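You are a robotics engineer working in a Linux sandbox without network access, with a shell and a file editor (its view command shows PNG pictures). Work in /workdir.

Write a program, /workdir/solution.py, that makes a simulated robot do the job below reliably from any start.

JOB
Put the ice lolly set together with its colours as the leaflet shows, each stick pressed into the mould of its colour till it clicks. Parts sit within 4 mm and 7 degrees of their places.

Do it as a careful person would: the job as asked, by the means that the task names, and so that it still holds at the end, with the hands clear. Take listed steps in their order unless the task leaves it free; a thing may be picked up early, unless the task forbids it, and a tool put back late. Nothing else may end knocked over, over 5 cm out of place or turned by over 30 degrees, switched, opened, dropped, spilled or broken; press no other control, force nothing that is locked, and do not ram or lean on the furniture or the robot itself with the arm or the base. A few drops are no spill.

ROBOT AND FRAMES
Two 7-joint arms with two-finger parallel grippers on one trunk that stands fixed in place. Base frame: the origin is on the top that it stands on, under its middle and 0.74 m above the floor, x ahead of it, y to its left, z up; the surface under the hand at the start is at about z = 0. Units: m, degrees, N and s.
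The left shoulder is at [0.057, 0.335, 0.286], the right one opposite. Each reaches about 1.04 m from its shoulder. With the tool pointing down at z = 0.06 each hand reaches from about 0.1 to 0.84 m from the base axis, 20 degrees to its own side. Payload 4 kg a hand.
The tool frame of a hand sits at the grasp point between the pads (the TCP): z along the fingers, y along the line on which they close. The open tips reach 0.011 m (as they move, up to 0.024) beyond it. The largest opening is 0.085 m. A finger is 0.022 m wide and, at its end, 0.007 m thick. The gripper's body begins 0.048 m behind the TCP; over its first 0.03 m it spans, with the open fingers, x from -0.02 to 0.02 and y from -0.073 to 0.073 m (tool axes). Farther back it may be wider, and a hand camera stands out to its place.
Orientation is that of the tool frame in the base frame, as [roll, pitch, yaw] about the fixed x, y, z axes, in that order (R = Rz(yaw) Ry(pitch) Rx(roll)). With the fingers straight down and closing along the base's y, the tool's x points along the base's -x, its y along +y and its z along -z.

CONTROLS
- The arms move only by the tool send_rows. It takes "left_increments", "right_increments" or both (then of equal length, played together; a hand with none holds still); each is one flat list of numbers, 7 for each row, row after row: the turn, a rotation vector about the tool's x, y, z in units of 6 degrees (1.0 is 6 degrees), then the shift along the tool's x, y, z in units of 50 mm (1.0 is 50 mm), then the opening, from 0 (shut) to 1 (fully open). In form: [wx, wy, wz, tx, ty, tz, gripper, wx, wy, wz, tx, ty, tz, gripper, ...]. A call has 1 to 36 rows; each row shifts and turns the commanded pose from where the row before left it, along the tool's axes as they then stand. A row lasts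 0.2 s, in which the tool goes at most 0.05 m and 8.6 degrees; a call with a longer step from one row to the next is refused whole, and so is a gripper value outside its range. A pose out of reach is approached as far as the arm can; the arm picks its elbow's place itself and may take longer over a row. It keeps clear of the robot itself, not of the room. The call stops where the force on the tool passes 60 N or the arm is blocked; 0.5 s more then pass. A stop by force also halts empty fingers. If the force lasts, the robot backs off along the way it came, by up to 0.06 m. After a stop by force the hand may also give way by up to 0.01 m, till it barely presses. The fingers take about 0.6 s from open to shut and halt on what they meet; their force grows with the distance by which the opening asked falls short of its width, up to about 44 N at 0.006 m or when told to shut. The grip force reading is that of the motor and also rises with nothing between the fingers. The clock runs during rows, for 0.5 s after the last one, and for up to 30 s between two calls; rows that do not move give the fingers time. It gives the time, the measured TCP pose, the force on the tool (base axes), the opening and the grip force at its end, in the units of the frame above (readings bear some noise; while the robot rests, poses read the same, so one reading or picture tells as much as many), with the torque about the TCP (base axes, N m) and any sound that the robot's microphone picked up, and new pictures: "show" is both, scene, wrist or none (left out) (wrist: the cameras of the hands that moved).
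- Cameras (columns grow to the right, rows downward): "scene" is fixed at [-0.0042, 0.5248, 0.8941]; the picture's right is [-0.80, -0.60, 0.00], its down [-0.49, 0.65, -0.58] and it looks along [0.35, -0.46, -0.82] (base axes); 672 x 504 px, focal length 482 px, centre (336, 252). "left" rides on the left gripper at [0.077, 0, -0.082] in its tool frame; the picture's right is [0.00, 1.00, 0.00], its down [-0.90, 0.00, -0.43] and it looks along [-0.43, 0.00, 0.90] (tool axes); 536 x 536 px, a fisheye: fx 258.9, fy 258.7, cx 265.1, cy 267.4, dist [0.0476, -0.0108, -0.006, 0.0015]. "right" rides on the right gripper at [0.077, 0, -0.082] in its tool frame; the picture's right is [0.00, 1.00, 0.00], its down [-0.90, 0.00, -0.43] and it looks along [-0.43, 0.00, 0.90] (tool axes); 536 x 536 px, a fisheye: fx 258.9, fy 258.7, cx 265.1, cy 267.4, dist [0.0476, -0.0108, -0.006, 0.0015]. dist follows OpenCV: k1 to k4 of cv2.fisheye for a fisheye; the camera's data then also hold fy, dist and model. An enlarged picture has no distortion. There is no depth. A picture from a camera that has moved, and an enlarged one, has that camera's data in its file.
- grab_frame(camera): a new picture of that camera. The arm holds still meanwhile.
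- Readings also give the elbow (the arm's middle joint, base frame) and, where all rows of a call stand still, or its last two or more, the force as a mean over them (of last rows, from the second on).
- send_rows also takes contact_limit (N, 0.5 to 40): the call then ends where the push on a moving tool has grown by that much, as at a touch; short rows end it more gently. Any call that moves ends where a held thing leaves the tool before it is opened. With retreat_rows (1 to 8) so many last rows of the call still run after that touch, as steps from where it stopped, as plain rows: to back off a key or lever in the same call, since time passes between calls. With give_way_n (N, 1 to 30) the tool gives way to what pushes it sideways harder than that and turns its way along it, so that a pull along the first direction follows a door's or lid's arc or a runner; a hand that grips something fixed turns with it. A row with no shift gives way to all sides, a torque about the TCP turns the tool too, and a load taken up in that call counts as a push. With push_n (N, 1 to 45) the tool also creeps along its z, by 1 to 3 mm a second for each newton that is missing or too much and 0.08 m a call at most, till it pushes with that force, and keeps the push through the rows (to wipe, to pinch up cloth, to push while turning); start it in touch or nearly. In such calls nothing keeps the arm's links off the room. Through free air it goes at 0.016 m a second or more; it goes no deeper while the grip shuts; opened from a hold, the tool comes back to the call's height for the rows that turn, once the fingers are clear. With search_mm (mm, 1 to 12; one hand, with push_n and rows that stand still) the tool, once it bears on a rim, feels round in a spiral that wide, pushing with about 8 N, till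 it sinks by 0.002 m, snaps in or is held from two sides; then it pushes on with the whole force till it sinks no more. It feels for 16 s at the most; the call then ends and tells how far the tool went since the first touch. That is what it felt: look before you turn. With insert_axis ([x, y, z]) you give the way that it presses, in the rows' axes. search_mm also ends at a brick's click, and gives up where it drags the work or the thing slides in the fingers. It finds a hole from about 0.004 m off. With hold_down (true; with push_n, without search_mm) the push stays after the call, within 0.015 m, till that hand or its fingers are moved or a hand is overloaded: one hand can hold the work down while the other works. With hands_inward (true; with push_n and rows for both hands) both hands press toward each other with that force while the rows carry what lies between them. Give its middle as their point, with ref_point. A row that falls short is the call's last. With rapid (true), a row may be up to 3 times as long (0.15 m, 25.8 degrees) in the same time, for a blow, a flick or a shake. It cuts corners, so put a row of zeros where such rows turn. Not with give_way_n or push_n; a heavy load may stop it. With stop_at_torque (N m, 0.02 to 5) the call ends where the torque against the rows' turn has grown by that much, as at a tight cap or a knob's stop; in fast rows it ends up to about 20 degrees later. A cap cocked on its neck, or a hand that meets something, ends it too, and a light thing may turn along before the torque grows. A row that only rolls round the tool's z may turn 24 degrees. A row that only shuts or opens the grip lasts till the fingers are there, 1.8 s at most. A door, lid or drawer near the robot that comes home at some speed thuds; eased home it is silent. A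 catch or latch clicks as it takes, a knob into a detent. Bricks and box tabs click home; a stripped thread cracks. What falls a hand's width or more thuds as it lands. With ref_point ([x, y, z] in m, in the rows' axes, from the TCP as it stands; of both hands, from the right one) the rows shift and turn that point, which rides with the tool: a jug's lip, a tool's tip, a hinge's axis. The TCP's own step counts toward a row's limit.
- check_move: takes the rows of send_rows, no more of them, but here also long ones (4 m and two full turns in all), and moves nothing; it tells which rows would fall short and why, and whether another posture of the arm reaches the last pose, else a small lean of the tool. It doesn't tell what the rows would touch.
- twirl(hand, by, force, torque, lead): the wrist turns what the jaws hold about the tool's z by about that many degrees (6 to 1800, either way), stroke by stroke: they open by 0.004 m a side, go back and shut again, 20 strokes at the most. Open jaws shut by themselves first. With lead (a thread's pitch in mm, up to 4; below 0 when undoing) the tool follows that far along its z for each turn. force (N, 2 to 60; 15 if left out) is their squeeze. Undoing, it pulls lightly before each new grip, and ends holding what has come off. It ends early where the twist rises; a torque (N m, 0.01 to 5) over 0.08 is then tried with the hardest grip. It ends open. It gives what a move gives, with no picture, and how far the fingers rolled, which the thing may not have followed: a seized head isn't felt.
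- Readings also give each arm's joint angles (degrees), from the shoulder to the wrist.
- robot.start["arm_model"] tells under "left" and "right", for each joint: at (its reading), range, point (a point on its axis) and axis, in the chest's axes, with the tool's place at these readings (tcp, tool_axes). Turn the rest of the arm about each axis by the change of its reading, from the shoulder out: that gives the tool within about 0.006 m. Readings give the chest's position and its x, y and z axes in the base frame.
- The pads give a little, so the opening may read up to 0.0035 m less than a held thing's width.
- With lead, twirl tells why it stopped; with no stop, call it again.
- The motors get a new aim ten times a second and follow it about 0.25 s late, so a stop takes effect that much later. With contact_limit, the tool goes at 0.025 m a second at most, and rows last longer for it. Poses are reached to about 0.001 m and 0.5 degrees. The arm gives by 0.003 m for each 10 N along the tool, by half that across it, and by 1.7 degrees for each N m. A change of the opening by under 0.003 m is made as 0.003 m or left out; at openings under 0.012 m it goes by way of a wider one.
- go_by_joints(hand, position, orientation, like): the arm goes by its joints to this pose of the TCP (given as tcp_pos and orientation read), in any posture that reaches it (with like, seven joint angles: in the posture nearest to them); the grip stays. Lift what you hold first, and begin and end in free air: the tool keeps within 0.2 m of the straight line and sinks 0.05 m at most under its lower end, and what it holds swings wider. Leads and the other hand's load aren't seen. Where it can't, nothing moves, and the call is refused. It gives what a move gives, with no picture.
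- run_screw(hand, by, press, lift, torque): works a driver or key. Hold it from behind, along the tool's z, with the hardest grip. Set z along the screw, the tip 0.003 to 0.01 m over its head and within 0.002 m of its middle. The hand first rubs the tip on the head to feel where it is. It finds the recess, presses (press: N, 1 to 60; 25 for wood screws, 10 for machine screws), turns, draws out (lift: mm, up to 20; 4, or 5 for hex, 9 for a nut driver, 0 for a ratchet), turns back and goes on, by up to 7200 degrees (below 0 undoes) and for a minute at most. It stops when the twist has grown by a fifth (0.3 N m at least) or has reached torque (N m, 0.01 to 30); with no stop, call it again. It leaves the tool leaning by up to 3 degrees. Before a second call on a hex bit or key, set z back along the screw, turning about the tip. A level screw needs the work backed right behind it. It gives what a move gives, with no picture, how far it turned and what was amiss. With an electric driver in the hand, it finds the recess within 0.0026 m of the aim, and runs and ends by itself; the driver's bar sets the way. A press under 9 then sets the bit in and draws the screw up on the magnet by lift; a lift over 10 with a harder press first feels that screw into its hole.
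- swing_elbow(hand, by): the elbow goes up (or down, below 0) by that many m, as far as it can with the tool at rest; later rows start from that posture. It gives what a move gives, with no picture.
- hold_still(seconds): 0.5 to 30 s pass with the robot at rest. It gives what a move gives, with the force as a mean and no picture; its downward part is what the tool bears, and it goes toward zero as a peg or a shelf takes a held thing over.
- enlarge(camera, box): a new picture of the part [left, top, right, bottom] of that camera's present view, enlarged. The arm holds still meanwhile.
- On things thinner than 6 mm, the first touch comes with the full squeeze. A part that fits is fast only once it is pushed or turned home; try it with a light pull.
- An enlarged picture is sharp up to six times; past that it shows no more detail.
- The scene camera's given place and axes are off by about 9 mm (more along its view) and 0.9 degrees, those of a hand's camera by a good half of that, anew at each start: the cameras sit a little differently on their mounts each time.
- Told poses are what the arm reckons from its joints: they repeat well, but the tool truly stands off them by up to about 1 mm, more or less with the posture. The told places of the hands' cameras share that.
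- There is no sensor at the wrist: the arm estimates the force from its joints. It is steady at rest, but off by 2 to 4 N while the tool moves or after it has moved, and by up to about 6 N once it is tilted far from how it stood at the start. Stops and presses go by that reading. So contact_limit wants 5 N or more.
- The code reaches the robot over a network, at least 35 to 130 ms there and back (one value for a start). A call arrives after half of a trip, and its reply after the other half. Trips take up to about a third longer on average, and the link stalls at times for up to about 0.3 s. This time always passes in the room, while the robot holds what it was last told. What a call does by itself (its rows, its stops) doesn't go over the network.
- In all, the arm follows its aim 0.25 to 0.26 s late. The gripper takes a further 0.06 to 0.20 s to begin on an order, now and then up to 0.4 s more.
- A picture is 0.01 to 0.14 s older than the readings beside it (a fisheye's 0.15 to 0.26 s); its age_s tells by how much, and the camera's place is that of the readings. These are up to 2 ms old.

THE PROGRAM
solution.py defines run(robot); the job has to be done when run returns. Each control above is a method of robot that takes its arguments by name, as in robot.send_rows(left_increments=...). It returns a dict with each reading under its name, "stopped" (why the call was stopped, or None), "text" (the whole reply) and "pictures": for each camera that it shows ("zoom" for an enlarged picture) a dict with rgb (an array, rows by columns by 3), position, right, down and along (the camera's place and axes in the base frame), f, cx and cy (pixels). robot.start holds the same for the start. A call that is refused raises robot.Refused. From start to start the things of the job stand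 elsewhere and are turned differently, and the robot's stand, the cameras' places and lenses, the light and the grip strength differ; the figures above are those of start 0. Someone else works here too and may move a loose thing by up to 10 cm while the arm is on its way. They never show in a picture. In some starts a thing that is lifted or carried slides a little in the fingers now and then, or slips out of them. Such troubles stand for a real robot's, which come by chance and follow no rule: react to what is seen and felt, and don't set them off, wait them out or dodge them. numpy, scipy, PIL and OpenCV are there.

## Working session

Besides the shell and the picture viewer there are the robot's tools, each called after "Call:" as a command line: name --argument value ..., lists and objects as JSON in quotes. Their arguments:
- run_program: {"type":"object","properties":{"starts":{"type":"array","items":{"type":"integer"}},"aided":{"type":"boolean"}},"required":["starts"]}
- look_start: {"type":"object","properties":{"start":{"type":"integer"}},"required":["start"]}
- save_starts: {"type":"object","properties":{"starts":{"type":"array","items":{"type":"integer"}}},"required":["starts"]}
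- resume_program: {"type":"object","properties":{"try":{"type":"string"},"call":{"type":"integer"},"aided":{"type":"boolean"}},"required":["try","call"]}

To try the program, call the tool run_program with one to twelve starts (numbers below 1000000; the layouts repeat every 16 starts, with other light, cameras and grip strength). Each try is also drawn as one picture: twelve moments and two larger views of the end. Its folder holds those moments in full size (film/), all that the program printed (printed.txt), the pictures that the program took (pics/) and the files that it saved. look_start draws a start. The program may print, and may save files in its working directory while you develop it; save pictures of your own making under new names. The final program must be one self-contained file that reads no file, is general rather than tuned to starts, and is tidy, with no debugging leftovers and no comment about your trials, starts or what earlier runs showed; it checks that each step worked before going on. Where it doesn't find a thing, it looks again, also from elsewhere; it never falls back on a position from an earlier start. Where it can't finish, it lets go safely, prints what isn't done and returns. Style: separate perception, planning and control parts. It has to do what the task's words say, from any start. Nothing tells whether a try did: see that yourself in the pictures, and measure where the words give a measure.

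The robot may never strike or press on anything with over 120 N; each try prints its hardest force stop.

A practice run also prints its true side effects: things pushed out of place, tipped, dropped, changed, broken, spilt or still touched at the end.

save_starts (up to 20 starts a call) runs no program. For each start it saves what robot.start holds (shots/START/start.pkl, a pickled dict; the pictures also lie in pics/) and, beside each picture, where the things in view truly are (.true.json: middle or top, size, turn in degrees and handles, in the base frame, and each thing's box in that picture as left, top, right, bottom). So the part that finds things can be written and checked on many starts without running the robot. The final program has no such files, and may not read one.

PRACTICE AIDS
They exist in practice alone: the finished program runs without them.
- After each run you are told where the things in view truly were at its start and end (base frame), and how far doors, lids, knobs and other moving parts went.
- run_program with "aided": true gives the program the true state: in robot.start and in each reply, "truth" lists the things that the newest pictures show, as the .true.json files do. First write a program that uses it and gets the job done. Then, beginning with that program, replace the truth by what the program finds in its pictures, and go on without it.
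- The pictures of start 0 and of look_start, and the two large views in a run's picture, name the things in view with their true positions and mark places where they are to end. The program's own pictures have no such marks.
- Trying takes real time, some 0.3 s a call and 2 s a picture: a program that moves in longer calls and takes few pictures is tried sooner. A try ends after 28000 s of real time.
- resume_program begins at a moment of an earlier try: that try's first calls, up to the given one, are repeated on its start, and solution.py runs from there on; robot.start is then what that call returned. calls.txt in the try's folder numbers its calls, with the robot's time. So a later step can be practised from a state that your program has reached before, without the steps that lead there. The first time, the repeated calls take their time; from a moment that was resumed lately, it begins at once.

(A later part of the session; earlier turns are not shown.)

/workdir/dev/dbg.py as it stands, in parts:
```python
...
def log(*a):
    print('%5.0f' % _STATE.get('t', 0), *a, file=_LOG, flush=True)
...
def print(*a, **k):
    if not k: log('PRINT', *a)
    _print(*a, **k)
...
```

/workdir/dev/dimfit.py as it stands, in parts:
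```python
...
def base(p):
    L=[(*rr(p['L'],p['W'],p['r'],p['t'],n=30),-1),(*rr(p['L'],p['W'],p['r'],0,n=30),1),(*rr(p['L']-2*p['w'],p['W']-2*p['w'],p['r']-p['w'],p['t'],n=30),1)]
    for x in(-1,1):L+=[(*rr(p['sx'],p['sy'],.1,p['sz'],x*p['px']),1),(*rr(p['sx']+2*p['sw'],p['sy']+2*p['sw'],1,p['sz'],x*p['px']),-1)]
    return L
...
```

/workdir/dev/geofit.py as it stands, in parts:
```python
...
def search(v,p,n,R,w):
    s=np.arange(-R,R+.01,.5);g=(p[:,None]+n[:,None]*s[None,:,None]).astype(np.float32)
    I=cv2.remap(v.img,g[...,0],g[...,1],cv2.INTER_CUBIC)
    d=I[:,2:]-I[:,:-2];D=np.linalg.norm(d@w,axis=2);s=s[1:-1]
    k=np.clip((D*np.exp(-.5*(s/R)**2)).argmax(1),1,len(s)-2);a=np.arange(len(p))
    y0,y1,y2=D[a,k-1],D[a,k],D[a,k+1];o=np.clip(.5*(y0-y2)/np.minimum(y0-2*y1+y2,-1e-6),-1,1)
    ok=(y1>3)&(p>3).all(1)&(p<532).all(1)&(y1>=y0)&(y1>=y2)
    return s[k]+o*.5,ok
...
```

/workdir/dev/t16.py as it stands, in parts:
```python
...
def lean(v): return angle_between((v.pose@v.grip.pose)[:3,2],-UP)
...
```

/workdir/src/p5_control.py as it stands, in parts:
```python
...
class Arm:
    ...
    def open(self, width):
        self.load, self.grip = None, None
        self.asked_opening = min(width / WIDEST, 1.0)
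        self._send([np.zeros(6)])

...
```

Call:
resume_program --try "027_start73" --call 405

```text
start 73: the program ran to its end; ended at 929 s after 113 calls; force stops 0; side effects: none; picture: runs/028_start73/film.png
truly, at the start (base frame, m): lolly stand base middle [0.274, 0.106, 0.008], turned -95.0 degrees; stand end middle [0.414, 0.082, 0.028], turned 10.0 degrees; stand end middle [0.477, 0.026, 0.028], turned 148.0 degrees; mould rack middle [0.27, -0.168, 0.014], turned -92.0 degrees; red lolly mould middle [0.424, 0.222, 0.04], turned 91.0 degrees; orange lolly mould middle [0.325, 0.452, 0.04], turned -114.0 degrees; yellow lolly mould middle [0.347, 0.281, 0.04], turned 150.0 degrees; green lolly mould middle [0.304, 0.348, 0.04], turned -30.0 degrees; blue lolly mould middle [0.236, 0.342, 0.04], turned -42.0 degrees; purple lolly mould middle [0.45, 0.551, 0.04], turned -162.0 degrees; red lolly stick middle [0.516, -0.112, 0.018], turned -139.0 degrees; orange lolly stick middle [0.509, -0.3, 0.018], turned 112.0 degrees; yellow lolly stick middle [0.516, 0.228, 0.018], turned 75.0 degrees; green lolly stick middle [0.543, -0.213, 0.018], turned 179.0 degrees; blue lolly stick middle [0.12, -0.08, 0.018], turned 94.0 degrees; purple lolly stick middle [0.392, -0.313, 0.018], turned -81.0 degrees
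truly, at the end (base frame, m): lolly stand base middle [0.274, 0.106, 0.008], turned -95.0 degrees; stand end middle [0.283, 0.217, 0.033], turned 85.0 degrees; stand end middle [0.264, -0.006, 0.033], turned 85.0 degrees; mould rack middle [0.272, 0.105, 0.065], turned -95.0 degrees; red lolly mould middle [0.311, 0.167, 0.045], turned 85.0 degrees; orange lolly mould middle [0.304, 0.101, 0.045], turned -94.0 degrees; yellow lolly mould middle [0.299, 0.036, 0.045], turned 85.0 degrees; green lolly mould middle [0.245, 0.174, 0.045], turned -94.0 degrees; blue lolly mould middle [0.239, 0.107, 0.045], turned -95.0 degrees; purple lolly mould middle [0.235, 0.043, 0.045], turned 85.0 degrees; red lolly stick middle [0.516, -0.112, 0.018], turned -139.0 degrees; yellow lolly stick middle [0.516, 0.228, 0.018], turned 75.0 degrees; green lolly stick middle [0.543, -0.213, 0.018], turned 179.0 degrees; blue lolly stick middle [0.12, -0.08, 0.018], turned 94.0 degrees; draining block middle [0.42, -0.155, 0.031], turned -90.0 degrees
Traceback (most recent call last):
  File "solution.py", line 2259, in run
    _run(_Robot(robot))
    ~~~~^^^^^^^^^^^^^^^
  File "solution.py", line 2158, in run
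    job.build()
    ~~~~~~~~~^^
  File "solution.py", line 2136, in build
    self.install(part)
    ~~~~~~~~~~~~^^^^^^
  File "solution.py", line 2280, in _install
    if part.name == 'purple mould': raise SystemError('enough')
                                    ^^^^^^^^^^^^^^^^^^^^^^^^^^^
SystemError: enough
```

```bash
cd /workdir && grep -v "seated\|DOUBT" runs/028_start73/log.txt | cut -c1-200 | head -60
```

```text
    0  look_at [270.8 106.7   5. ]
  685    refit rack v3 q0.90 f0.97 n865 (270.6 106.8 50.7|-0.0 -0.1 -94.8) shift [-0.2  0.1 -0.  -0.1  0.  -0.  -0. ] 
  685 PLAN #9 purple mould None 0.1s
  685 PLAN #9 purple mould None 0.9s
  685 PLAN #9 purple mould None 0.6s
  685 PLAN #9 purple mould None 0.6s
  685 DRAG purple mould ('left', array([ 46. , -38.6,   0. ]))
  720    #13 send l {'contact_limit': 6.0} [327.  271.4  37.8] F [-0.3  0.5  0.8] w0.0 
  724    #14 send l {'contact_limit': 6.0} [372.5 234.3  38.1] F [-0.5  1.5 -0.6] w0.0 
  726  look_at [270.6 106.8   5. ]
  732   ABSENT v4 ['purple mould']
  739   ABSENT v5 ['purple mould']
  750    refit rack v6 q0.89 f0.95 n866 (270.6 106.6 50.7|-0.0 -0.0 -94.8) shift [ 0.  -0.1  0.  -0.   0.  -0.   0. ] 
  750 LOCATE purple mould
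  750  look_at [360. 220.   0.]
  761    best purple mould v8 q0.85 f0.97 n179 (372.5 138.9 9.1|86.4 1.3 165.3) shift [ -0.    0.3 -15.2   0.3  -1.5  -1.6  -0.1] 1.0s
  761 PLAN #31 purple mould None 0.1s
  761 PLAN #31 purple mould None 0.8s
  761 PLAN #31 purple mould None 0.5s
  761 PLAN #31 purple mould None 0.6s
  761 DRAG purple mould ('left', array([30., 52.,  0.]))
  798    #35 send l {'contact_limit': 6.0} [351.8 119.2  37.8] F [1.3 0.1 0.4] w0.0 
  802    #36 send l {'contact_limit': 6.0} [382.7 170.1  37.2] F [ 0.   1.  -0.1] w0.0 
  804  look_at [270.6 106.6   5. ]
  809   ABSENT v9 ['purple mould']
  816   ABSENT v10 ['purple mould']
  828   ABSENT v11 ['purple mould']
  828    refit rack v11 q0.88 f0.93 n867 (270.7 106.6 50.8|-0.0 -0.0 -94.7) shift [ 0.1 -0.   0.1 -0.   0.   0.  -0. ] 
  828 LOCATE purple mould
  828  look_at [380. 200.   0.]
  838    best purple mould v13 q0.82 f0.95 n172 (386.0 177.6 10.4|88.8 1.1 163.6) shift [ -0.    4.7 -16.5  -2.1  -0.5  -0.3  -0. ] 0.9s
  838 PLAN #53 purple mould ('4.8', 'left p1 lean2 pen0', 'right p0 lean60 pen0', 'right p0 lean0 pen0') 0.2s
  844    refit purple mould v15 q0.89 f0.99 n218 (386.0 178.4 8.3|87.0 0.0 163.4) shift [ 0.1  0.7 -0.6  0.  -0.  -0.1 -0.3] 
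  848    refit purple mould v17 q0.93 f0.97 n464 (386.0 178.5 8.2|87.0 -0.0 163.4) shift [-0.   0.1 -0.8  0.   0.   0.  -0.2] 
  854    #67 send l {'contact_limit': 6.0} [404.9 243.9  25.8] F [ 0.9  1.3 -0.1] w68.0 
  858 PLAN #69 purple mould ('3.5', None, 'right p0 lean60 pen0', 'right p0 lean0 pen0') 0.2s
  872    held purple mould v19 q0.89 f0.96 n232 (207.9 -198.2 84.2|60.6 0.9 51.6) shift [ 3.4  1.1  0.1  0.3  0.7 -1.8  0.2] 0.8s
  872    held purple mould v21 q0.79 f0.82 n226 (208.3 -197.1 87.4|62.9 -0.0 50.4) shift [-1.7 -0.9 -0.2 -0.1 -4.8  1.5 -0.1] 0.9s
  878    held purple mould v23 q0.69 f0.84 n513 (208.0 -200.4 84.1|60.2 0.8 52.0) shift [ 0.6 -0.4  0.4 -0.1 -2.7 -1.8 -0.2] 1.8s
  884    #86 send r {'contact_limit': 6.0} [ 266.2 -245.4  126.3] F [0.8 0.9 1. ] w47.5 
  888    held purple mould v25 q0.70 f0.73 n326 (207.8 -200.0 84.1|60.3 0.3 52.1) shift [ 0.   0.1  0.3 -0.1 -0.1 -0.5  0. ] 1.0s
  888 PLAN #91 purple mould ('0.7', None, None, 'right p0 lean0 pen0') 0.1s
  908    held purple mould v27 q0.75 f0.81 n297 (232.6 42.3 124.9|-0.1 -0.1 -94.7) shift [-1.   0.5 -0.1  0.3 -0.1 -0.2 -0.1] 1.1s
  908    refit rack v27 q0.77 f0.79 n283 (271.6 105.0 50.4|0.0 0.0 -94.5) shift [ 0.9 -1.7 -0.3  0.  -0.   0.2  0.5] 
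  915    held purple mould v29 q0.72 f0.79 n328 (232.7 41.7 70.3|-0.2 0.1 -94.2) shift [ 0.1 -0.5 -0.1  0.   0.2 -0.1 -0.6] 1.0s
  915    refit rack v29 q0.84 f0.91 n297 (271.8 105.1 51.0|-0.0 -0.0 -94.6) shift [ 0.2  0.1  0.3 -0.   0.  -0.2  0.2] 
  919   insert (233.0 42.4 65.1|-0.2 0.2 -94.7) goal (233.6 42.0 5.0|0.0 0.0 -94.6)
  926    #109 send r {'contact_limit': 6.0} [234.3  43.8  89.2] F [ 1.4 -0.8  1.1] w25.5 row 10 : 
  926   inserted True [ 1.1  0.8 -0.4]
  928    refit rack v31 q0.85 f0.87 n343 (271.8 105.0 50.8|-0.0 0.1 -94.7) shift [-0.  -0.1  0.1  0.1 -0.  -0.   0.3] 
  928 Traceback (most recent call last):
  File "solution.py", line 2259, in run
    _run(_Robot(robot))
    ~~~~^^^^^^^^^^^^^^^
  File "solution.py", line 2158, in run
    job.build()
    ~~~~~~~~~^^
  File "solution.py", line 2136, in build
    self.install(part)
    ~~~~~~~~~~~~^^^^^^
```

```bash
cd /workdir && cat runs/027_start80/printed.txt; grep -v "seated\|DOUBT" runs/027_start80/log.txt | cut -c1-170 | awk '/PLAN/{c++} c>=1' | head -120
```

```text
Trying again: the second end did not go home.
Looking everything over: the rack slipped out of the left hand.
The set is put together.
  105 PLAN #28 second end ('1.2', 'left p0 lean0 pen0', None, 'left p0 lean0 pen0') 0.1s
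  114    refit second end v16 q0.87 f0.93 n196 (469.0 186.2 0.2|-0.0 -0.0 16.2) shift [-1.1  0.9  0.2 -0.  -0.  -0.1  0.4] 
  116    refit second end v18 q0.89 f0.88 n412 (469.1 185.9 0.0|-0.0 -0.0 16.2) shift [ 0.1 -0.2  0.  -0.  -0.   0.   0.4] 
  121    #39 send l {'contact_limit': 6.0} [469.2 185.9  46.1] F [0.2 0.  1.3] w37.5 
  124 PLAN #41 second end ('1.0', None, None, 'left p0 lean0 pen0') 0.1s
  128    held second end v20 q0.85 f0.93 n187 (348.3 234.3 125.0|0.6 -0.7 75.0) shift [ 0.7  0.2 -4.8  0.6  6.2 -0.2  0.1] 0.6s
  128    refit base v20 q0.94 f0.99 n328 (319.3 125.9 -0.1|0.1 -0.0 -105.0) shift [-0.3  0.2 -0.3  0.  -0.  -0.1  0.3] 
  133    held second end v22 q0.85 f0.94 n187 (347.4 233.8 28.7|-0.0 0.3 75.5) shift [-0.6 -0.2 -0.  -0.3  0.1  0.   0.1] 0.6s
  133    refit base v22 q0.82 f0.73 n303 (318.8 126.1 -0.4|-0.1 0.0 -105.1) shift [-0.5  0.1 -0.4  0.1  0.1 -0.2  0.1] 
  135   insert (348.3 234.1 24.4|-0.0 0.3 74.7) goal (348.1 234.2 5.0|0.0 0.0 74.9)
  140    #53 send l {'contact_limit': 6.0} [348.1 233.8  58.9] F [-0.1  0.   1.7] w15.9 row 6 : 
  145    #59 send l {'contact_limit': 6.0} [348. 234.  59.] F [-0.2  0.4  0.7] w15.9 row 6 : 
  151    #65 send l {'contact_limit': 6.0} [348.1 235.5  59.3] F [ 0.7 -0.4  1.6] w15.9 row 6 : 
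  156    #71 send l {'contact_limit': 6.0} [347.5 233.5  58.9] F [-0.2  0.   1.1] w15.9 row 6 : 
  162    #77 send l {'contact_limit': 6.0} [347.3 234.6  59. ] F [ 0.5 -0.6  1.4] w15.9 row 6 : 
  167    #83 send l {'contact_limit': 6.0} [348.9 234.   58.5] F [ 0.3 -0.3  2.2] w15.9 row 6 : 
  173    #89 send l {'contact_limit': 6.0} [348.7 234.2  58.4] F [0.5 0.1 1.5] w15.9 row 6 : 
  178    #95 send l {'contact_limit': 6.0} [348.1 234.4  58.3] F [ 0.7 -0.5  2.1] w15.9 row 7 : 
  182    #98 send l {'contact_limit': 6.0} [347.6 235.2  58.6] F [ 0.9 -0.6  2.2] w15.9 row 7 : 
  187    #104 send l {'contact_limit': 6.0} [348.9 233.   67. ] F [-2.7  2.   1.5] w15.9 row 3 : 
  192    #110 send l {'contact_limit': 6.0} [349.3 235.3  58.4] F [ 0.  -0.8  2.1] w15.9 row 6 : 
  198    #116 send l {'contact_limit': 6.0} [346.3 233.9  58.5] F [ 0.3 -0.3  1.5] w15.9 row 7 : 
  203    #122 send l {'contact_limit': 6.0} [346.1 235.1  58.3] F [0.7 0.4 0.7] w15.9 row 6 : 
  208    #128 send l {'contact_limit': 6.0} [349.7 234.1  66.8] F [-1.   0.5 -0.6] w15.9 row 2 : 
  214    #134 send l {'contact_limit': 6.0} [349.4 236.8  58.8] F [-0.2 -0.9  1.5] w15.9 row 6 : 
  219    #140 send l {'contact_limit': 6.0} [345.9 230.5  58.7] F [1.4 0.8 0.9] w15.9 row 4 : 
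  224    #146 send l {'contact_limit': 6.0} [345.7 234.8  67.4] F [-0.4 -0.9 -0.5] w15.9 row 3 : 
  229    #152 send l {'contact_limit': 6.0} [351.3 233.3  66.9] F [-1.8 -0.8  0.2] w15.9 row 3 : 
  230   inserted False [ 3.5 -0.9 16.3]
  232 PRINT Trying again: the second end did not go home.
  232 PLAN #154 second end ('0.9', None, None, 'left p0 lean1 pen0') 0.1s
  233    held second end v24 q0.84 f0.92 n179 (347.9 234.1 118.1|0.7 0.1 74.6) shift [ 0.3 -0.  -3.1  0.   6.3 -0.1  0.1] 0.6s
  233    refit base v24 q0.91 f0.95 n367 (318.8 124.9 -0.0|0.0 -0.1 -105.8) shift [-0.1 -1.1 -0.  -0.1  0.  -0.7  0.3] 
  241    held second end v26 q0.84 f0.93 n186 (349.3 232.8 29.7|-0.3 -0.1 74.1) shift [ 0.1  0.  -0.3 -0.2  0.1  0.1 -0.1] 0.6s
  241    refit base v26 q0.92 f0.97 n310 (319.6 124.9 0.1|-0.1 -0.0 -105.9) shift [ 0.8 -0.1  0.1  0.   0.1 -0.1  0.4] 
  243   insert (350.7 232.4 24.1|0.0 0.3 73.6) goal (350.3 232.6 5.0|0.0 0.0 74.1)
  249    #170 send l {'contact_limit': 6.0} [349.8 231.9  58.4] F [-0.4  0.2  2.3] w15.9 row 10 : 
  249   inserted True [-0.6 -0.7  0.3]
  251    refit base v28 q0.91 f0.85 n399 (319.1 124.8 -0.3|-0.0 -0.0 -105.8) shift [-0.5 -0.1 -0.3  0.   0.   0.1  0.4] 
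  251 PLAN #174 first end ('0.8', 'left p0 lean0 pen0', None, 'left p0 lean0 pen0') 0.1s
  257    refit first end v30 q0.75 f0.77 n197 (468.4 57.3 0.0|-0.0 -0.0 -2.9) shift [-1.5  0.7  0.  -0.  -0.  -0.  -0. ] 
  259    refit first end v32 q0.82 f0.84 n413 (468.5 57.4 0.2|0.1 -0.0 -3.0) shift [ 0.2  0.1  0.2  0.1 -0.  -0.1  0. ] 
  262    #183 send l {'contact_limit': 6.0} [468.   57.3  46.3] F [-0.2 -0.7  0. ] w37.5 
  266 PLAN #185 first end ('0.6', None, None, 'left p0 lean0 pen0') 0.1s
  271    held first end v34 q0.83 f0.91 n184 (287.3 16.6 123.8|0.6 0.2 74.4) shift [-0.7  0.8  0.8 -0.1 -0.7 -0.2 -0.1] 0.5s
  271    refit base v34 q0.91 f0.94 n273 (318.8 124.9 0.0|-0.0 -0.0 -105.6) shift [-0.3  0.1  0.  -0.   0.   0.2  0.4] 
  277    held first end v36 q0.82 f0.90 n186 (288.1 17.6 29.3|0.3 -0.4 74.2) shift [-0.2 -0.2 -0.1  0.2 -0.   0.2  0. ] 0.6s
  277    refit base v36 q0.88 f0.89 n281 (318.7 124.5 0.2|-0.1 0.1 -105.5) shift [-0.1 -0.4  0.2  0.1  0.1  0.1  0.1] 
  279   insert (288.7 16.4 23.8|-0.3 0.1 74.7) goal (288.8 16.6 5.0|0.0 0.0 74.5)
  284    #197 send l {'contact_limit': 6.0} [289.5  16.7  53.1] F [0.8 0.5 1.7] w15.9 row 10 : 
  284   inserted True [-0.2  0.1  1. ]
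  287    refit base v38 q0.92 f0.94 n359 (318.8 125.2 -0.1|-0.0 0.0 -105.7) shift [ 0.1  0.6 -0.1  0.   0.  -0.2  0.3] 
  287 PLAN #201 rack ('0.9', 'left p0 lean0 pen0', None, 'left p0 lean0 pen0') 0.1s
  292    refit rack v39 q0.91 f0.91 n453 (317.9 -217.0 0.3|0.0 0.1 88.1) shift [-1.6  1.1  0.3 -0.1  0.   0.1 -0.2] 
  295    refit rack v40 q0.94 f0.94 n957 (318.0 -216.9 0.7|0.0 0.1 88.1) shift [ 0.1  0.2  0.7 -0.1  0.  -0.  -0.3] 
  298    #208 send l {'contact_limit': 6.0} [ 318.  -217.    33.2] F [-0.3  0.2  0.3] w33.6 
  301    #210 send l {} [ 317.7 -216.7  113. ] F [ 0.   0.7 -0.9] w0.0 row 7 : the held thing left the tool
  304 PRINT Looking everything over: the rack slipped out of the left hand.
  304  look_at [318.8 125.2   5. ]
  324    refit base v43 q0.88 f0.84 n695 (319.4 125.3 0.3|-0.0 0.0 -105.7) shift [ 0.6  0.1  0.3  0.   0.  -0.   0.5] 
  324 LOCATE rack
  324  look_at [ 320. -220.    0.]
  334    best rack v45 q0.96 f0.96 n783 (316.6 -215.8 0.4|0.0 -0.0 88.9) shift [-0.9  0.7  0.4  0.   0.  -0.9  0. ] 
  334 PLAN #222 rack ('1.0', 'left p0 lean0 pen0', None, 'left p0 lean0 pen0') 0.0s
  343    refit rack v46 q0.90 f0.88 n458 (316.3 -216.1 0.9|0.0 0.1 88.9) shift [-0.3 -0.3  0.9 -0.1  0.  -0.1 -0.1] 
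  345    refit rack v47 q0.93 f0.93 n962 (316.2 -216.0 0.9|0.0 0.1 88.9) shift [-0.1  0.1  0.9 -0.1  0.   0.  -0.4] 
  351    #232 send l {'contact_limit': 6.0} [ 316.4 -216.1   32.9] F [-0.8  0.3  1.5] w34.5 
  354 PLAN #234 rack ('0.4', None, None, 'left p0 lean0 pen0') 0.0s
  357    held rack v49 q0.93 f0.93 n809 (510.7 71.1 170.1|0.3 -0.1 74.8) shift [ 0.6  1.   1.5 -0.1 -0.2 -0.1 -0. ] 2.2s
  357    refit base v49 q0.68 f0.76 n99 (317.4 124.7 -0.0|-0.0 0.0 -105.5) shift [-2.  -0.6 -0.   0.   0.   0.2 -0.1] 
  362    held rack v50 q0.89 f0.89 n502 (317.3 125.3 169.8|0.1 -0.2 74.3) shift [ 0.   0.6 -0.4 -0.  -0.  -0.1  0.1] 1.2s
  370    held rack v51 q0.90 f0.92 n501 (317.8 124.2 76.5|-0.3 0.0 74.3) shift [ 0.1 -0.2 -0.2 -0.1  0.   0.   0.1] 1.2s
  373   insert (317.1 124.6 71.2|0.4 0.1 74.3) goal (317.4 124.7 50.7|0.0 0.0 74.4)
  377    #250 send l {'contact_limit': 6.0} [319.4 124.6  91.9] F [ 0.7 -0.5 -0.6] w12.0 row 4 : 
  382    #256 send l {'contact_limit': 6.0} [319.5 125.2  91.7] F [-0.1 -0.7  0.7] w12.0 row 5 : 
  388    #262 send l {'contact_limit': 6.0} [320.3 127.   91.9] F [-0.8  0.1 -0.6] w12.0 row 4 : 
  393    #268 send l {'contact_limit': 6.0} [319.4 124.2  90.2] F [-0.5  0.2  1.9] w12.0 row 5 : 
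  394    #269 send l {'contact_limit': 10} [319.7 123.8  90. ] F [0.1 0.3 1.5] w12.0 row 4 : 
  399    #275 send l {'contact_limit': 6.0} [317.6 125.7  97. ] F [ 0.4  1.7 -1.4] w12.0 row 3 : 
  404    #281 send l {'contact_limit': 6.0} [320.8 124.4  86.7] F [ 0.2  1.2 -0.8] w12.0 row 5 : 
  404   inserted True [ 1.4 -0.8  2.1]
  407 PLAN #284 orange mould ('1.7', 'left p1 lean1 pen0', None, 'left p1 lean0 pen0') 0.1s
  412    refit orange mould v54 q0.84 f0.88 n333 (381.1 508.7 0.2|0.1 0.0 -158.1) shift [-0.1 -3.4  0.2 -0.1 -0.   1.5 -0.5] 
  415    refit orange mould v56 q0.84 f0.86 n742 (381.0 508.6 -0.0|0.2 0.0 -158.1) shift [-0.2 -0.  -0.  -0.2 -0.1  0.1 -0.8] 
  418    #293 send l {'contact_limit': 6.0} [381.2 508.8  82.7] F [-0.1  1.1  0.9] w68.1 
  422 PLAN #295 orange mould ('0.8', None, None, 'left p1 lean0 pen0') 0.1s
  430    held orange mould v58 q0.67 f0.65 n398 (349.1 115.7 124.3|0.0 -0.3 -104.5) shift [-0.5 -0.4  0.7 -0.3  0.  -1.4 -0.6] 1.0s
  430    refit rack v58 q0.92 f0.95 n416 (319.1 124.6 51.1|0.0 0.0 -105.3) shift [ 1.7 -0.2  0.4  0.  -0.   0.3 -0.1] 
  435    held orange mould v60 q0.67 f0.65 n395 (351.0 116.1 70.1|-0.0 0.1 -105.3) shift [ 0.   0.5 -0.3 -0.2  0.  -0.2 -0.6] 1.0s
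  435    refit rack v60 q0.79 f0.75 n414 (318.5 124.0 50.7|-0.0 0.1 -105.2) shift [-0.6 -0.6  0.   0.1 -0.   0.  -0.6] 
  440   insert (349.5 115.8 64.5|-0.0 -0.1 -105.2) goal (350.3 115.3 5.0|0.0 0.0 -105.2)
  447    #312 send l {'contact_limit': 6.0} [350.1 116.7  88.3] F [1.1 0.3 1.2] w45.9 row 11 : 
  447   inserted True [-0.6  1.2 -0.1]
  449    refit rack v62 q0.75 f0.81 n501 (317.6 124.6 50.7|0.1 0.0 -105.4) shift [-0.8  0.6  0.   0.  -0.1 -0.1 -0.1] 
  449 PLAN #316 red mould ('2.4', 'right p0 lean15 pen0', None, 'right p0 lean15 pen0') 0.1s
  464    refit red mould v64 q0.93 f1.00 n277 (274.8 367.8 0.3|-0.0 -0.0 110.1) shift [ 1.  -0.4  0.3  0.  -0.  -1.6 -0.7] 
  466    refit red mould v66 q0.57 f0.57 n608 (275.5 367.3 -0.2|-0.0 0.1 109.7) shift [ 0.6 -0.3 -0.2 -0.1 -0.  -0.3 -0.4] 
  469    #327 send r {'contact_limit': 6.0} [277.3 363.2  83.5] F [-0.5  0.4 -0.2] w47.1 
  473 PLAN #329 red mould ('1.3', None, None, 'right p0 lean15 pen0') 0.1s
  475    held red mould v68 q0.60 f0.62 n299 (366.8 178.6 124.2|0.2 -0.2 74.9) shift [-0.8  0.4  0.7  0.2 -0.   0.  -0.4] 0.9s
  475    refit rack v68 q0.80 f0.73 n335 (321.0 123.5 50.9|-0.0 -0.0 -105.5) shift [ 3.4 -1.1  0.2  0.   0.  -0.1  0.1] 
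  480    held red mould v70 q0.60 f0.63 n289 (370.3 178.5 70.1|0.2 -0.4 74.3) shift [-0.9  0.2 -0.1 -0.   0.2  0.2 -0.4] 0.9s
  480    refit rack v70 q0.78 f0.73 n288 (321.1 123.2 50.6|-0.0 0.0 -105.6) shift [ 0.1 -0.2 -0.1  0.   0.  -0.1  0.2] 
  486   insert (370.5 177.5 65.5|0.2 0.3 74.8) goal (370.6 178.0 5.0|0.0 0.0 74.4)
  492    #345 send r {'contact_limit': 6.0} [369.1 174.5  89.4] F [-1.2 -0.9  2.8] w25.5 
  492   inserted True [-0.3  0.2 -1.3]
  494    refit rack v72 q0.78 f0.86 n358 (321.5 123.0 50.9|0.0 0.0 -105.5) shift [ 0.4 -0.2  0.2  0.  -0.   0.1  0.2] 
  494 PLAN #349 yellow mould ('1.6', 'left p0 lean0 pen0', None, 'left p0 lean0 pen0') 0.1s
  507    refit yellow mould v74 q0.82 f0.91 n299 (287.9 493.1 0.2|0.0 -0.0 61.2) shift [ 0.1  0.8  0.2  0.1  0.  -6.  -0.4] 
  511    refit yellow mould v76 q0.77 f0.82 n634 (288.0 492.8 -0.1|0.1 -0.0 60.8) shift [ 0.1 -0.3 -0.1  0.   0.  -0.3 -0.2] 
  516    #364 send l {'contact_limit': 6.0} [288.1 493.1  84.6] F [0.5 0.4 1.4] w47.7 
  519 PLAN #366 yellow mould ('0.7', None, None, 'left p0 lean0 pen0') 0.1s
  525    held yellow mould v78 q0.79 f0.84 n284 (331.8 50.9 125.1|-1.5 -0.4 -105.3) shift [ 0.1  1.3 -0.2  1.6  0.3  0.1 -0.3] 0.9s
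  525    refit rack v78 q0.89 f0.94 n366 (318.8 124.9 51.1|-0.0 0.0 -105.4) shift [-2.7  1.9  0.4  0.   0.   0.1  0.1] 
  530    held yellow mould v80 q0.80 f0.83 n283 (334.0 52.5 70.1|0.3 0.2 -106.0) shift [ 0.3 -0.2  0.1  0.1  0.   0.1 -0.4] 1.0s
  530    refit rack v80 q0.85 f0.88 n339 (318.9 124.8 50.7|-0.0 0.0 -105.4) shift [ 0.1 -0.2 -0.   0.   0.  -0.   0.2] 
  534   insert (332.8 52.7 64.3|-0.5 0.1 -105.5) goal (333.1 52.4 5.0|0.0 0.0 -105.4)
  540    #382 send l {'contact_limit': 6.0} [334.5  51.1  89.5] F [0.6 0.8 2.6] w25.5 row 11 : 
  540   inserted True [-0.  -1.6 -0.2]
  543    refit rack v82 q0.80 f0.85 n348 (318.5 124.6 51.0|-0.1 -0.0 -105.5) shift [-0.4 -0.1  0.3 -0.   0.1 -0.  -0. ] 
```

```bash
cd /workdir && cat dev/nudges.py; python dev/nudges.py 025 026 027 2>&1 | tail -30
```

```text
import glob,re,sys,collections
R=collections.defaultdict(list)
for f in sorted(sum((glob.glob(f'/workdir/runs/{r}_*/log.txt') for r in sys.argv[1:]),[])):
    name=None;n=None
    for l in open(f):
        m=re.search(r'PLAN #\d+ (\w+ )?(end|rack|mould|stick) \(.*\'(\w+ p\d lean\d+)',l)
        if m:name=m.group(2);grip=m.group(3)
        if ' insert (' in l:n=0
        elif n is not None and "'contact_limit': 6.0" in l:n+=1
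        elif 'inserted' in l:
            R[name].append((n,'True' in l,grip,f.split('/')[-2]));n=None
for k,v in R.items():
    print(k,sorted(collections.Counter(n if ok else -1 for n,ok,*_ in v).items()))
    print('   ',[(n if ok else -1,g,r[:3]+r[9:]) for n,ok,g,r in v if n>2][:14])
end [(-1, 2), (1, 65), (2, 3), (3, 1), (6, 1)]
    [(-1, 'left p0 lean0', '02553'), (3, 'left p1 lean15', '02772'), (-1, 'left p0 lean0', '02780'), (6, 'right p2 lean15', '02784')]
rack [(-1, 1), (1, 26), (2, 3), (6, 2), (9, 1), (10, 1), (11, 1)]
    [(11, 'left p0 lean0', '02550'), (9, 'left p0 lean0', '02559'), (10, 'left p0 lean0', '02648'), (6, 'right p0 lean0', '02770'), (-1, 'right p0 lean0', '02776'), (6, 'left p0 lean0', '02780')]
mould [(-1, 1), (1, 204), (5, 1)]
    [(-1, 'right p0 lean15', '02553'), (5, 'right p1 lean0', '02666')]
stick [(-1, 4), (1, 201), (2, 1), (3, 1), (12, 1)]
    [(-1, 'right p0 lean1', '02660'), (-1, 'right p0 lean0', '02660'), (3, 'left p1 lean14', '02668'), (-1, 'right p0 lean1', '02668'), (-1, 'right p0 lean1', '02668'), (12, 'left p0 lean0', '02668')]
```

```bash
cd /workdir && cat > /tmp/rk.py <<'E'
import glob,re,sys
import numpy as np
for f in sorted(sum((glob.glob(f'/workdir/runs/{r}_*/log.txt') for r in ('025','026','027')),[])):
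    L=open(f).read().split('\n');base=[];hand=None;inr=False;n=0
    for i,l in enumerate(L):
        m=re.search(r"PLAN #\d+ (.*?) \(.*'(left|right) p\d lean(\d+)",l)
        if m:name,hand,lean=m.groups()
        m=re.search(r'refit base v(\d+) q(\S+) f(\S+) n(\d+) \((\S+) (\S+) \S+\|\S+ \S+ (\S+)\)',l)
        if m:base.append((hand,*map(float,m.groups())))
        if ' insert (' in l and name=='rack':inr=True;n=0;g=re.findall(r'\((\S+) (\S+) \S+\|\S+ \S+ (\S+)\)',l)
        elif inr and "'contact_limit': 6.0" in l:n+=1
        elif inr and 'inserted' in l:
            inr=False
            off=np.array(re.search(r'\[(.*)\]',l).group(1).split(),float)
            goal=np.array(g[1],float);end=goal[:2]+off[:2]
            a,b=base[-2],base[-1]
            c,s=np.cos(np.radians(goal[2])),np.sin(np.radians(goal[2]));R=np.array([[c,s],[-s,c]])
            print(f.split('/')[-2][:3],f.split('/')[-2][9:],hand[0],lean,'n',n,'True' in l,'| prior',a[0] and a[0][0],np.round(R@(np.array(a[5:7])-end),1),'yaw %.1f'%((a[7]-b[7]+90)%180-90),'| beside q%.2f n%d'%(b[2],b[4]),np.round(R@(np.array(b[5:7])-end),1))
E
python /tmp/rk.py
```

```text
025 49 l 0 n 1 True | prior r [-1.6 -0.8] yaw 0.0 | beside q0.77 n71 [ 0.8 -0.3]
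025 50 l 0 n 11 True | prior l [-0.6  0.7] yaw 0.1 | beside q0.70 n100 [-1.4  2.7]
025 51 l 0 n 1 True | prior r [-0.8 -2.2] yaw -0.1 | beside q0.78 n102 [-0.1 -0.1]
025 52 r 0 n 2 True | prior l [-1.6 -0.8] yaw -0.2 | beside q0.70 n92 [ 0.6 -0.5]
025 53 l 0 n 1 True | prior l [2.6 0.9] yaw -0.1 | beside q0.82 n99 [-0.7 -0.7]
025 54 r 0 n 1 True | prior l [-3.3 -0.4] yaw 0.0 | beside q0.73 n87 [0.1 0.4]
025 55 r 0 n 1 True | prior l [-1.4 -0.6] yaw 0.0 | beside q0.82 n156 [-0.2  0.2]
025 56 r 0 n 1 True | prior l [ 0.4 -1.3] yaw -0.2 | beside q0.81 n114 [-0.5 -0.1]
025 57 l 0 n 1 True | prior r [-1.9  1.5] yaw 0.0 | beside q0.75 n88 [0.4 0.5]
025 59 l 0 n 9 True | prior r [1.1 1.4] yaw 0.1 | beside q0.65 n136 [-0.9 -2.2]
026 48 l 0 n 10 True | prior l [-0.9  0.8] yaw 0.6 | beside q0.75 n87 [2.  1.3]
026 58 l 15 n 1 True | prior r [-0.7 -1.9] yaw 0.0 | beside q0.78 n82 [-0.1  0.5]
026 60 r 0 n 1 True | prior l [-0.5  0.7] yaw 0.0 | beside q0.77 n101 [ 0.3 -0.1]
026 61 l 0 n 1 True | prior l [-0.8 -1. ] yaw -0.3 | beside q0.79 n101 [-0.2  0.9]
026 62 l 0 n 1 True | prior r [-1.7 -1.9] yaw 0.1 | beside q0.79 n113 [ 0.6 -0.1]
026 63 l 0 n 1 True | prior r [-3.   3.3] yaw 0.1 | beside q0.81 n97 [ 0.2 -0.1]
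026 64 r 0 n 1 True | prior r [0.  1.5] yaw 0.0 | beside q0.78 n102 [-0.   0.1]
026 65 l 0 n 1 True | prior r [0.2 0.8] yaw -0.1 | beside q0.60 n83 [ 0.3 -0.5]
026 66 l 0 n 2 True | prior l [-1.1 -3.6] yaw 0.3 | beside q0.81 n85 [-0.7  0.5]
026 67 l 0 n 1 True | prior r [-1.8  1.7] yaw 0.2 | beside q0.77 n93 [0.3 0.7]
026 68 r 0 n 1 True | prior l [-1.9 -0.3] yaw -0.3 | beside q0.67 n86 [-0.4  0.3]
026 74 l 15 n 1 True | prior r [-1.   0.9] yaw -0.2 | beside q0.78 n109 [-0.4  0.7]
027 69 l 0 n 1 True | prior r [-2.3 -0.5] yaw -0.2 | beside q0.79 n97 [-0.4  0.4]
027 70 r 0 n 6 True | prior l [0.4 4. ] yaw 0.3 | beside q0.66 n90 [-1.8  2. ]
027 71 r 0 n 1 True | prior r [ 0.7 -1. ] yaw 0.2 | beside q0.83 n134 [ 0.8 -0.5]
027 72 r 0 n 1 True | prior l [ 1.  -1.9] yaw -0.1 | beside q0.74 n124 [ 0.2 -0.2]
027 73 l 0 n 1 True | prior r [-2. -3.] yaw 0.0 | beside q0.75 n79 [ 0.2 -0.6]
027 75 l 0 n 1 True | prior r [-0.1  6.6] yaw 0.1 | beside q0.81 n98 [-0.3 -0.2]
027 76 r 0 n 18 False | prior r [-1.   6.4] yaw 0.2 | beside q0.75 n103 [0.1 6.8]
027 76 r 0 n 1 True | prior r [-0.8 -2.8] yaw -1.5 | beside q0.77 n90 [-0.   0.1]
027 77 l 0 n 2 True | prior l [ 1.1 -1.8] yaw -0.3 | beside q0.76 n93 [0.2 0.2]
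027 79 l 0 n 1 True | prior r [-0.7  0.1] yaw 0.2 | beside q0.79 n83 [ 0.2 -0.1]
027 80 l 0 n 6 True | prior l [ 1.5 -0.2] yaw -0.2 | beside q0.68 n99 [0.4 1.6]
027 81 l 0 n 1 True | prior r [-0.8  1.1] yaw 0.0 | beside q0.76 n132 [-0.2  0.1]
027 84 r 0 n 1 True | prior l [-0.9 -4.4] yaw -0.1 | beside q0.73 n104 [-0.1  0.3]
```

```bash
cd /workdir && python - <<'E'
import re,cv2,numpy as np
ims=[]
for r in ('025_start50','025_start59','026_start48','027_start70','027_start80','027_start76'):
    L=open(f'runs/{r}/log.txt').read().split('\n');name=None
    for l in L:
        m=re.search(r"PLAN #\d+ (.*?) \(",l)
        if m:name=m.group(1)
        m=re.search(r'refit base v(\d+)',l)
        if m:v=int(m.group(1));last=l
        if ' insert (' in l and name=='rack':break
    print(r,last)
    im=cv2.imread(f'runs/{r}/v%03d.jpg'%v);ims.append(cv2.resize(im,(640,640),interpolation=cv2.INTER_AREA))
cv2.imwrite('/tmp/m.png',np.vstack([np.hstack(ims[:3]),np.hstack(ims[3:])]))
E
```

```text
025_start50   211    refit base v38 q0.70 f0.72 n100 (308.1 20.4 0.1|0.0 -0.0 -89.8) shift [-2.  -0.9  0.1 -0.  -0.  -0.1  0.2] 
025_start59   299    refit base v46 q0.65 f0.65 n136 (222.5 27.8 -0.0|-0.0 0.0 -177.3) shift [ 1.8  3.6 -0.   0.  -0.  -0.2 -0.1] 
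026_start48   214    refit base v38 q0.75 f0.88 n87 (323.3 128.9 0.0|-0.0 0.0 -105.9) shift [ 0.3  3.   0.   0.   0.  -0.6  0.1] 
027_start70   318    refit base v46 q0.66 f0.74 n90 (398.6 -57.3 -0.0|-0.0 0.0 -89.0) shift [ 2.  -2.1 -0.   0.   0.  -0.3 -0.1] 
027_start80   357    refit base v49 q0.68 f0.76 n99 (317.4 124.7 -0.0|-0.0 0.0 -105.5) shift [-2.  -0.6 -0.   0.   0.   0.2 -0.1] 
027_start76   318    refit base v49 q0.75 f0.83 n103 (362.1 -108.6 0.1|-0.0 0.0 -52.0) shift [-1.   0.6  0.1 -0.   0.  -0.2  0.1] 
```

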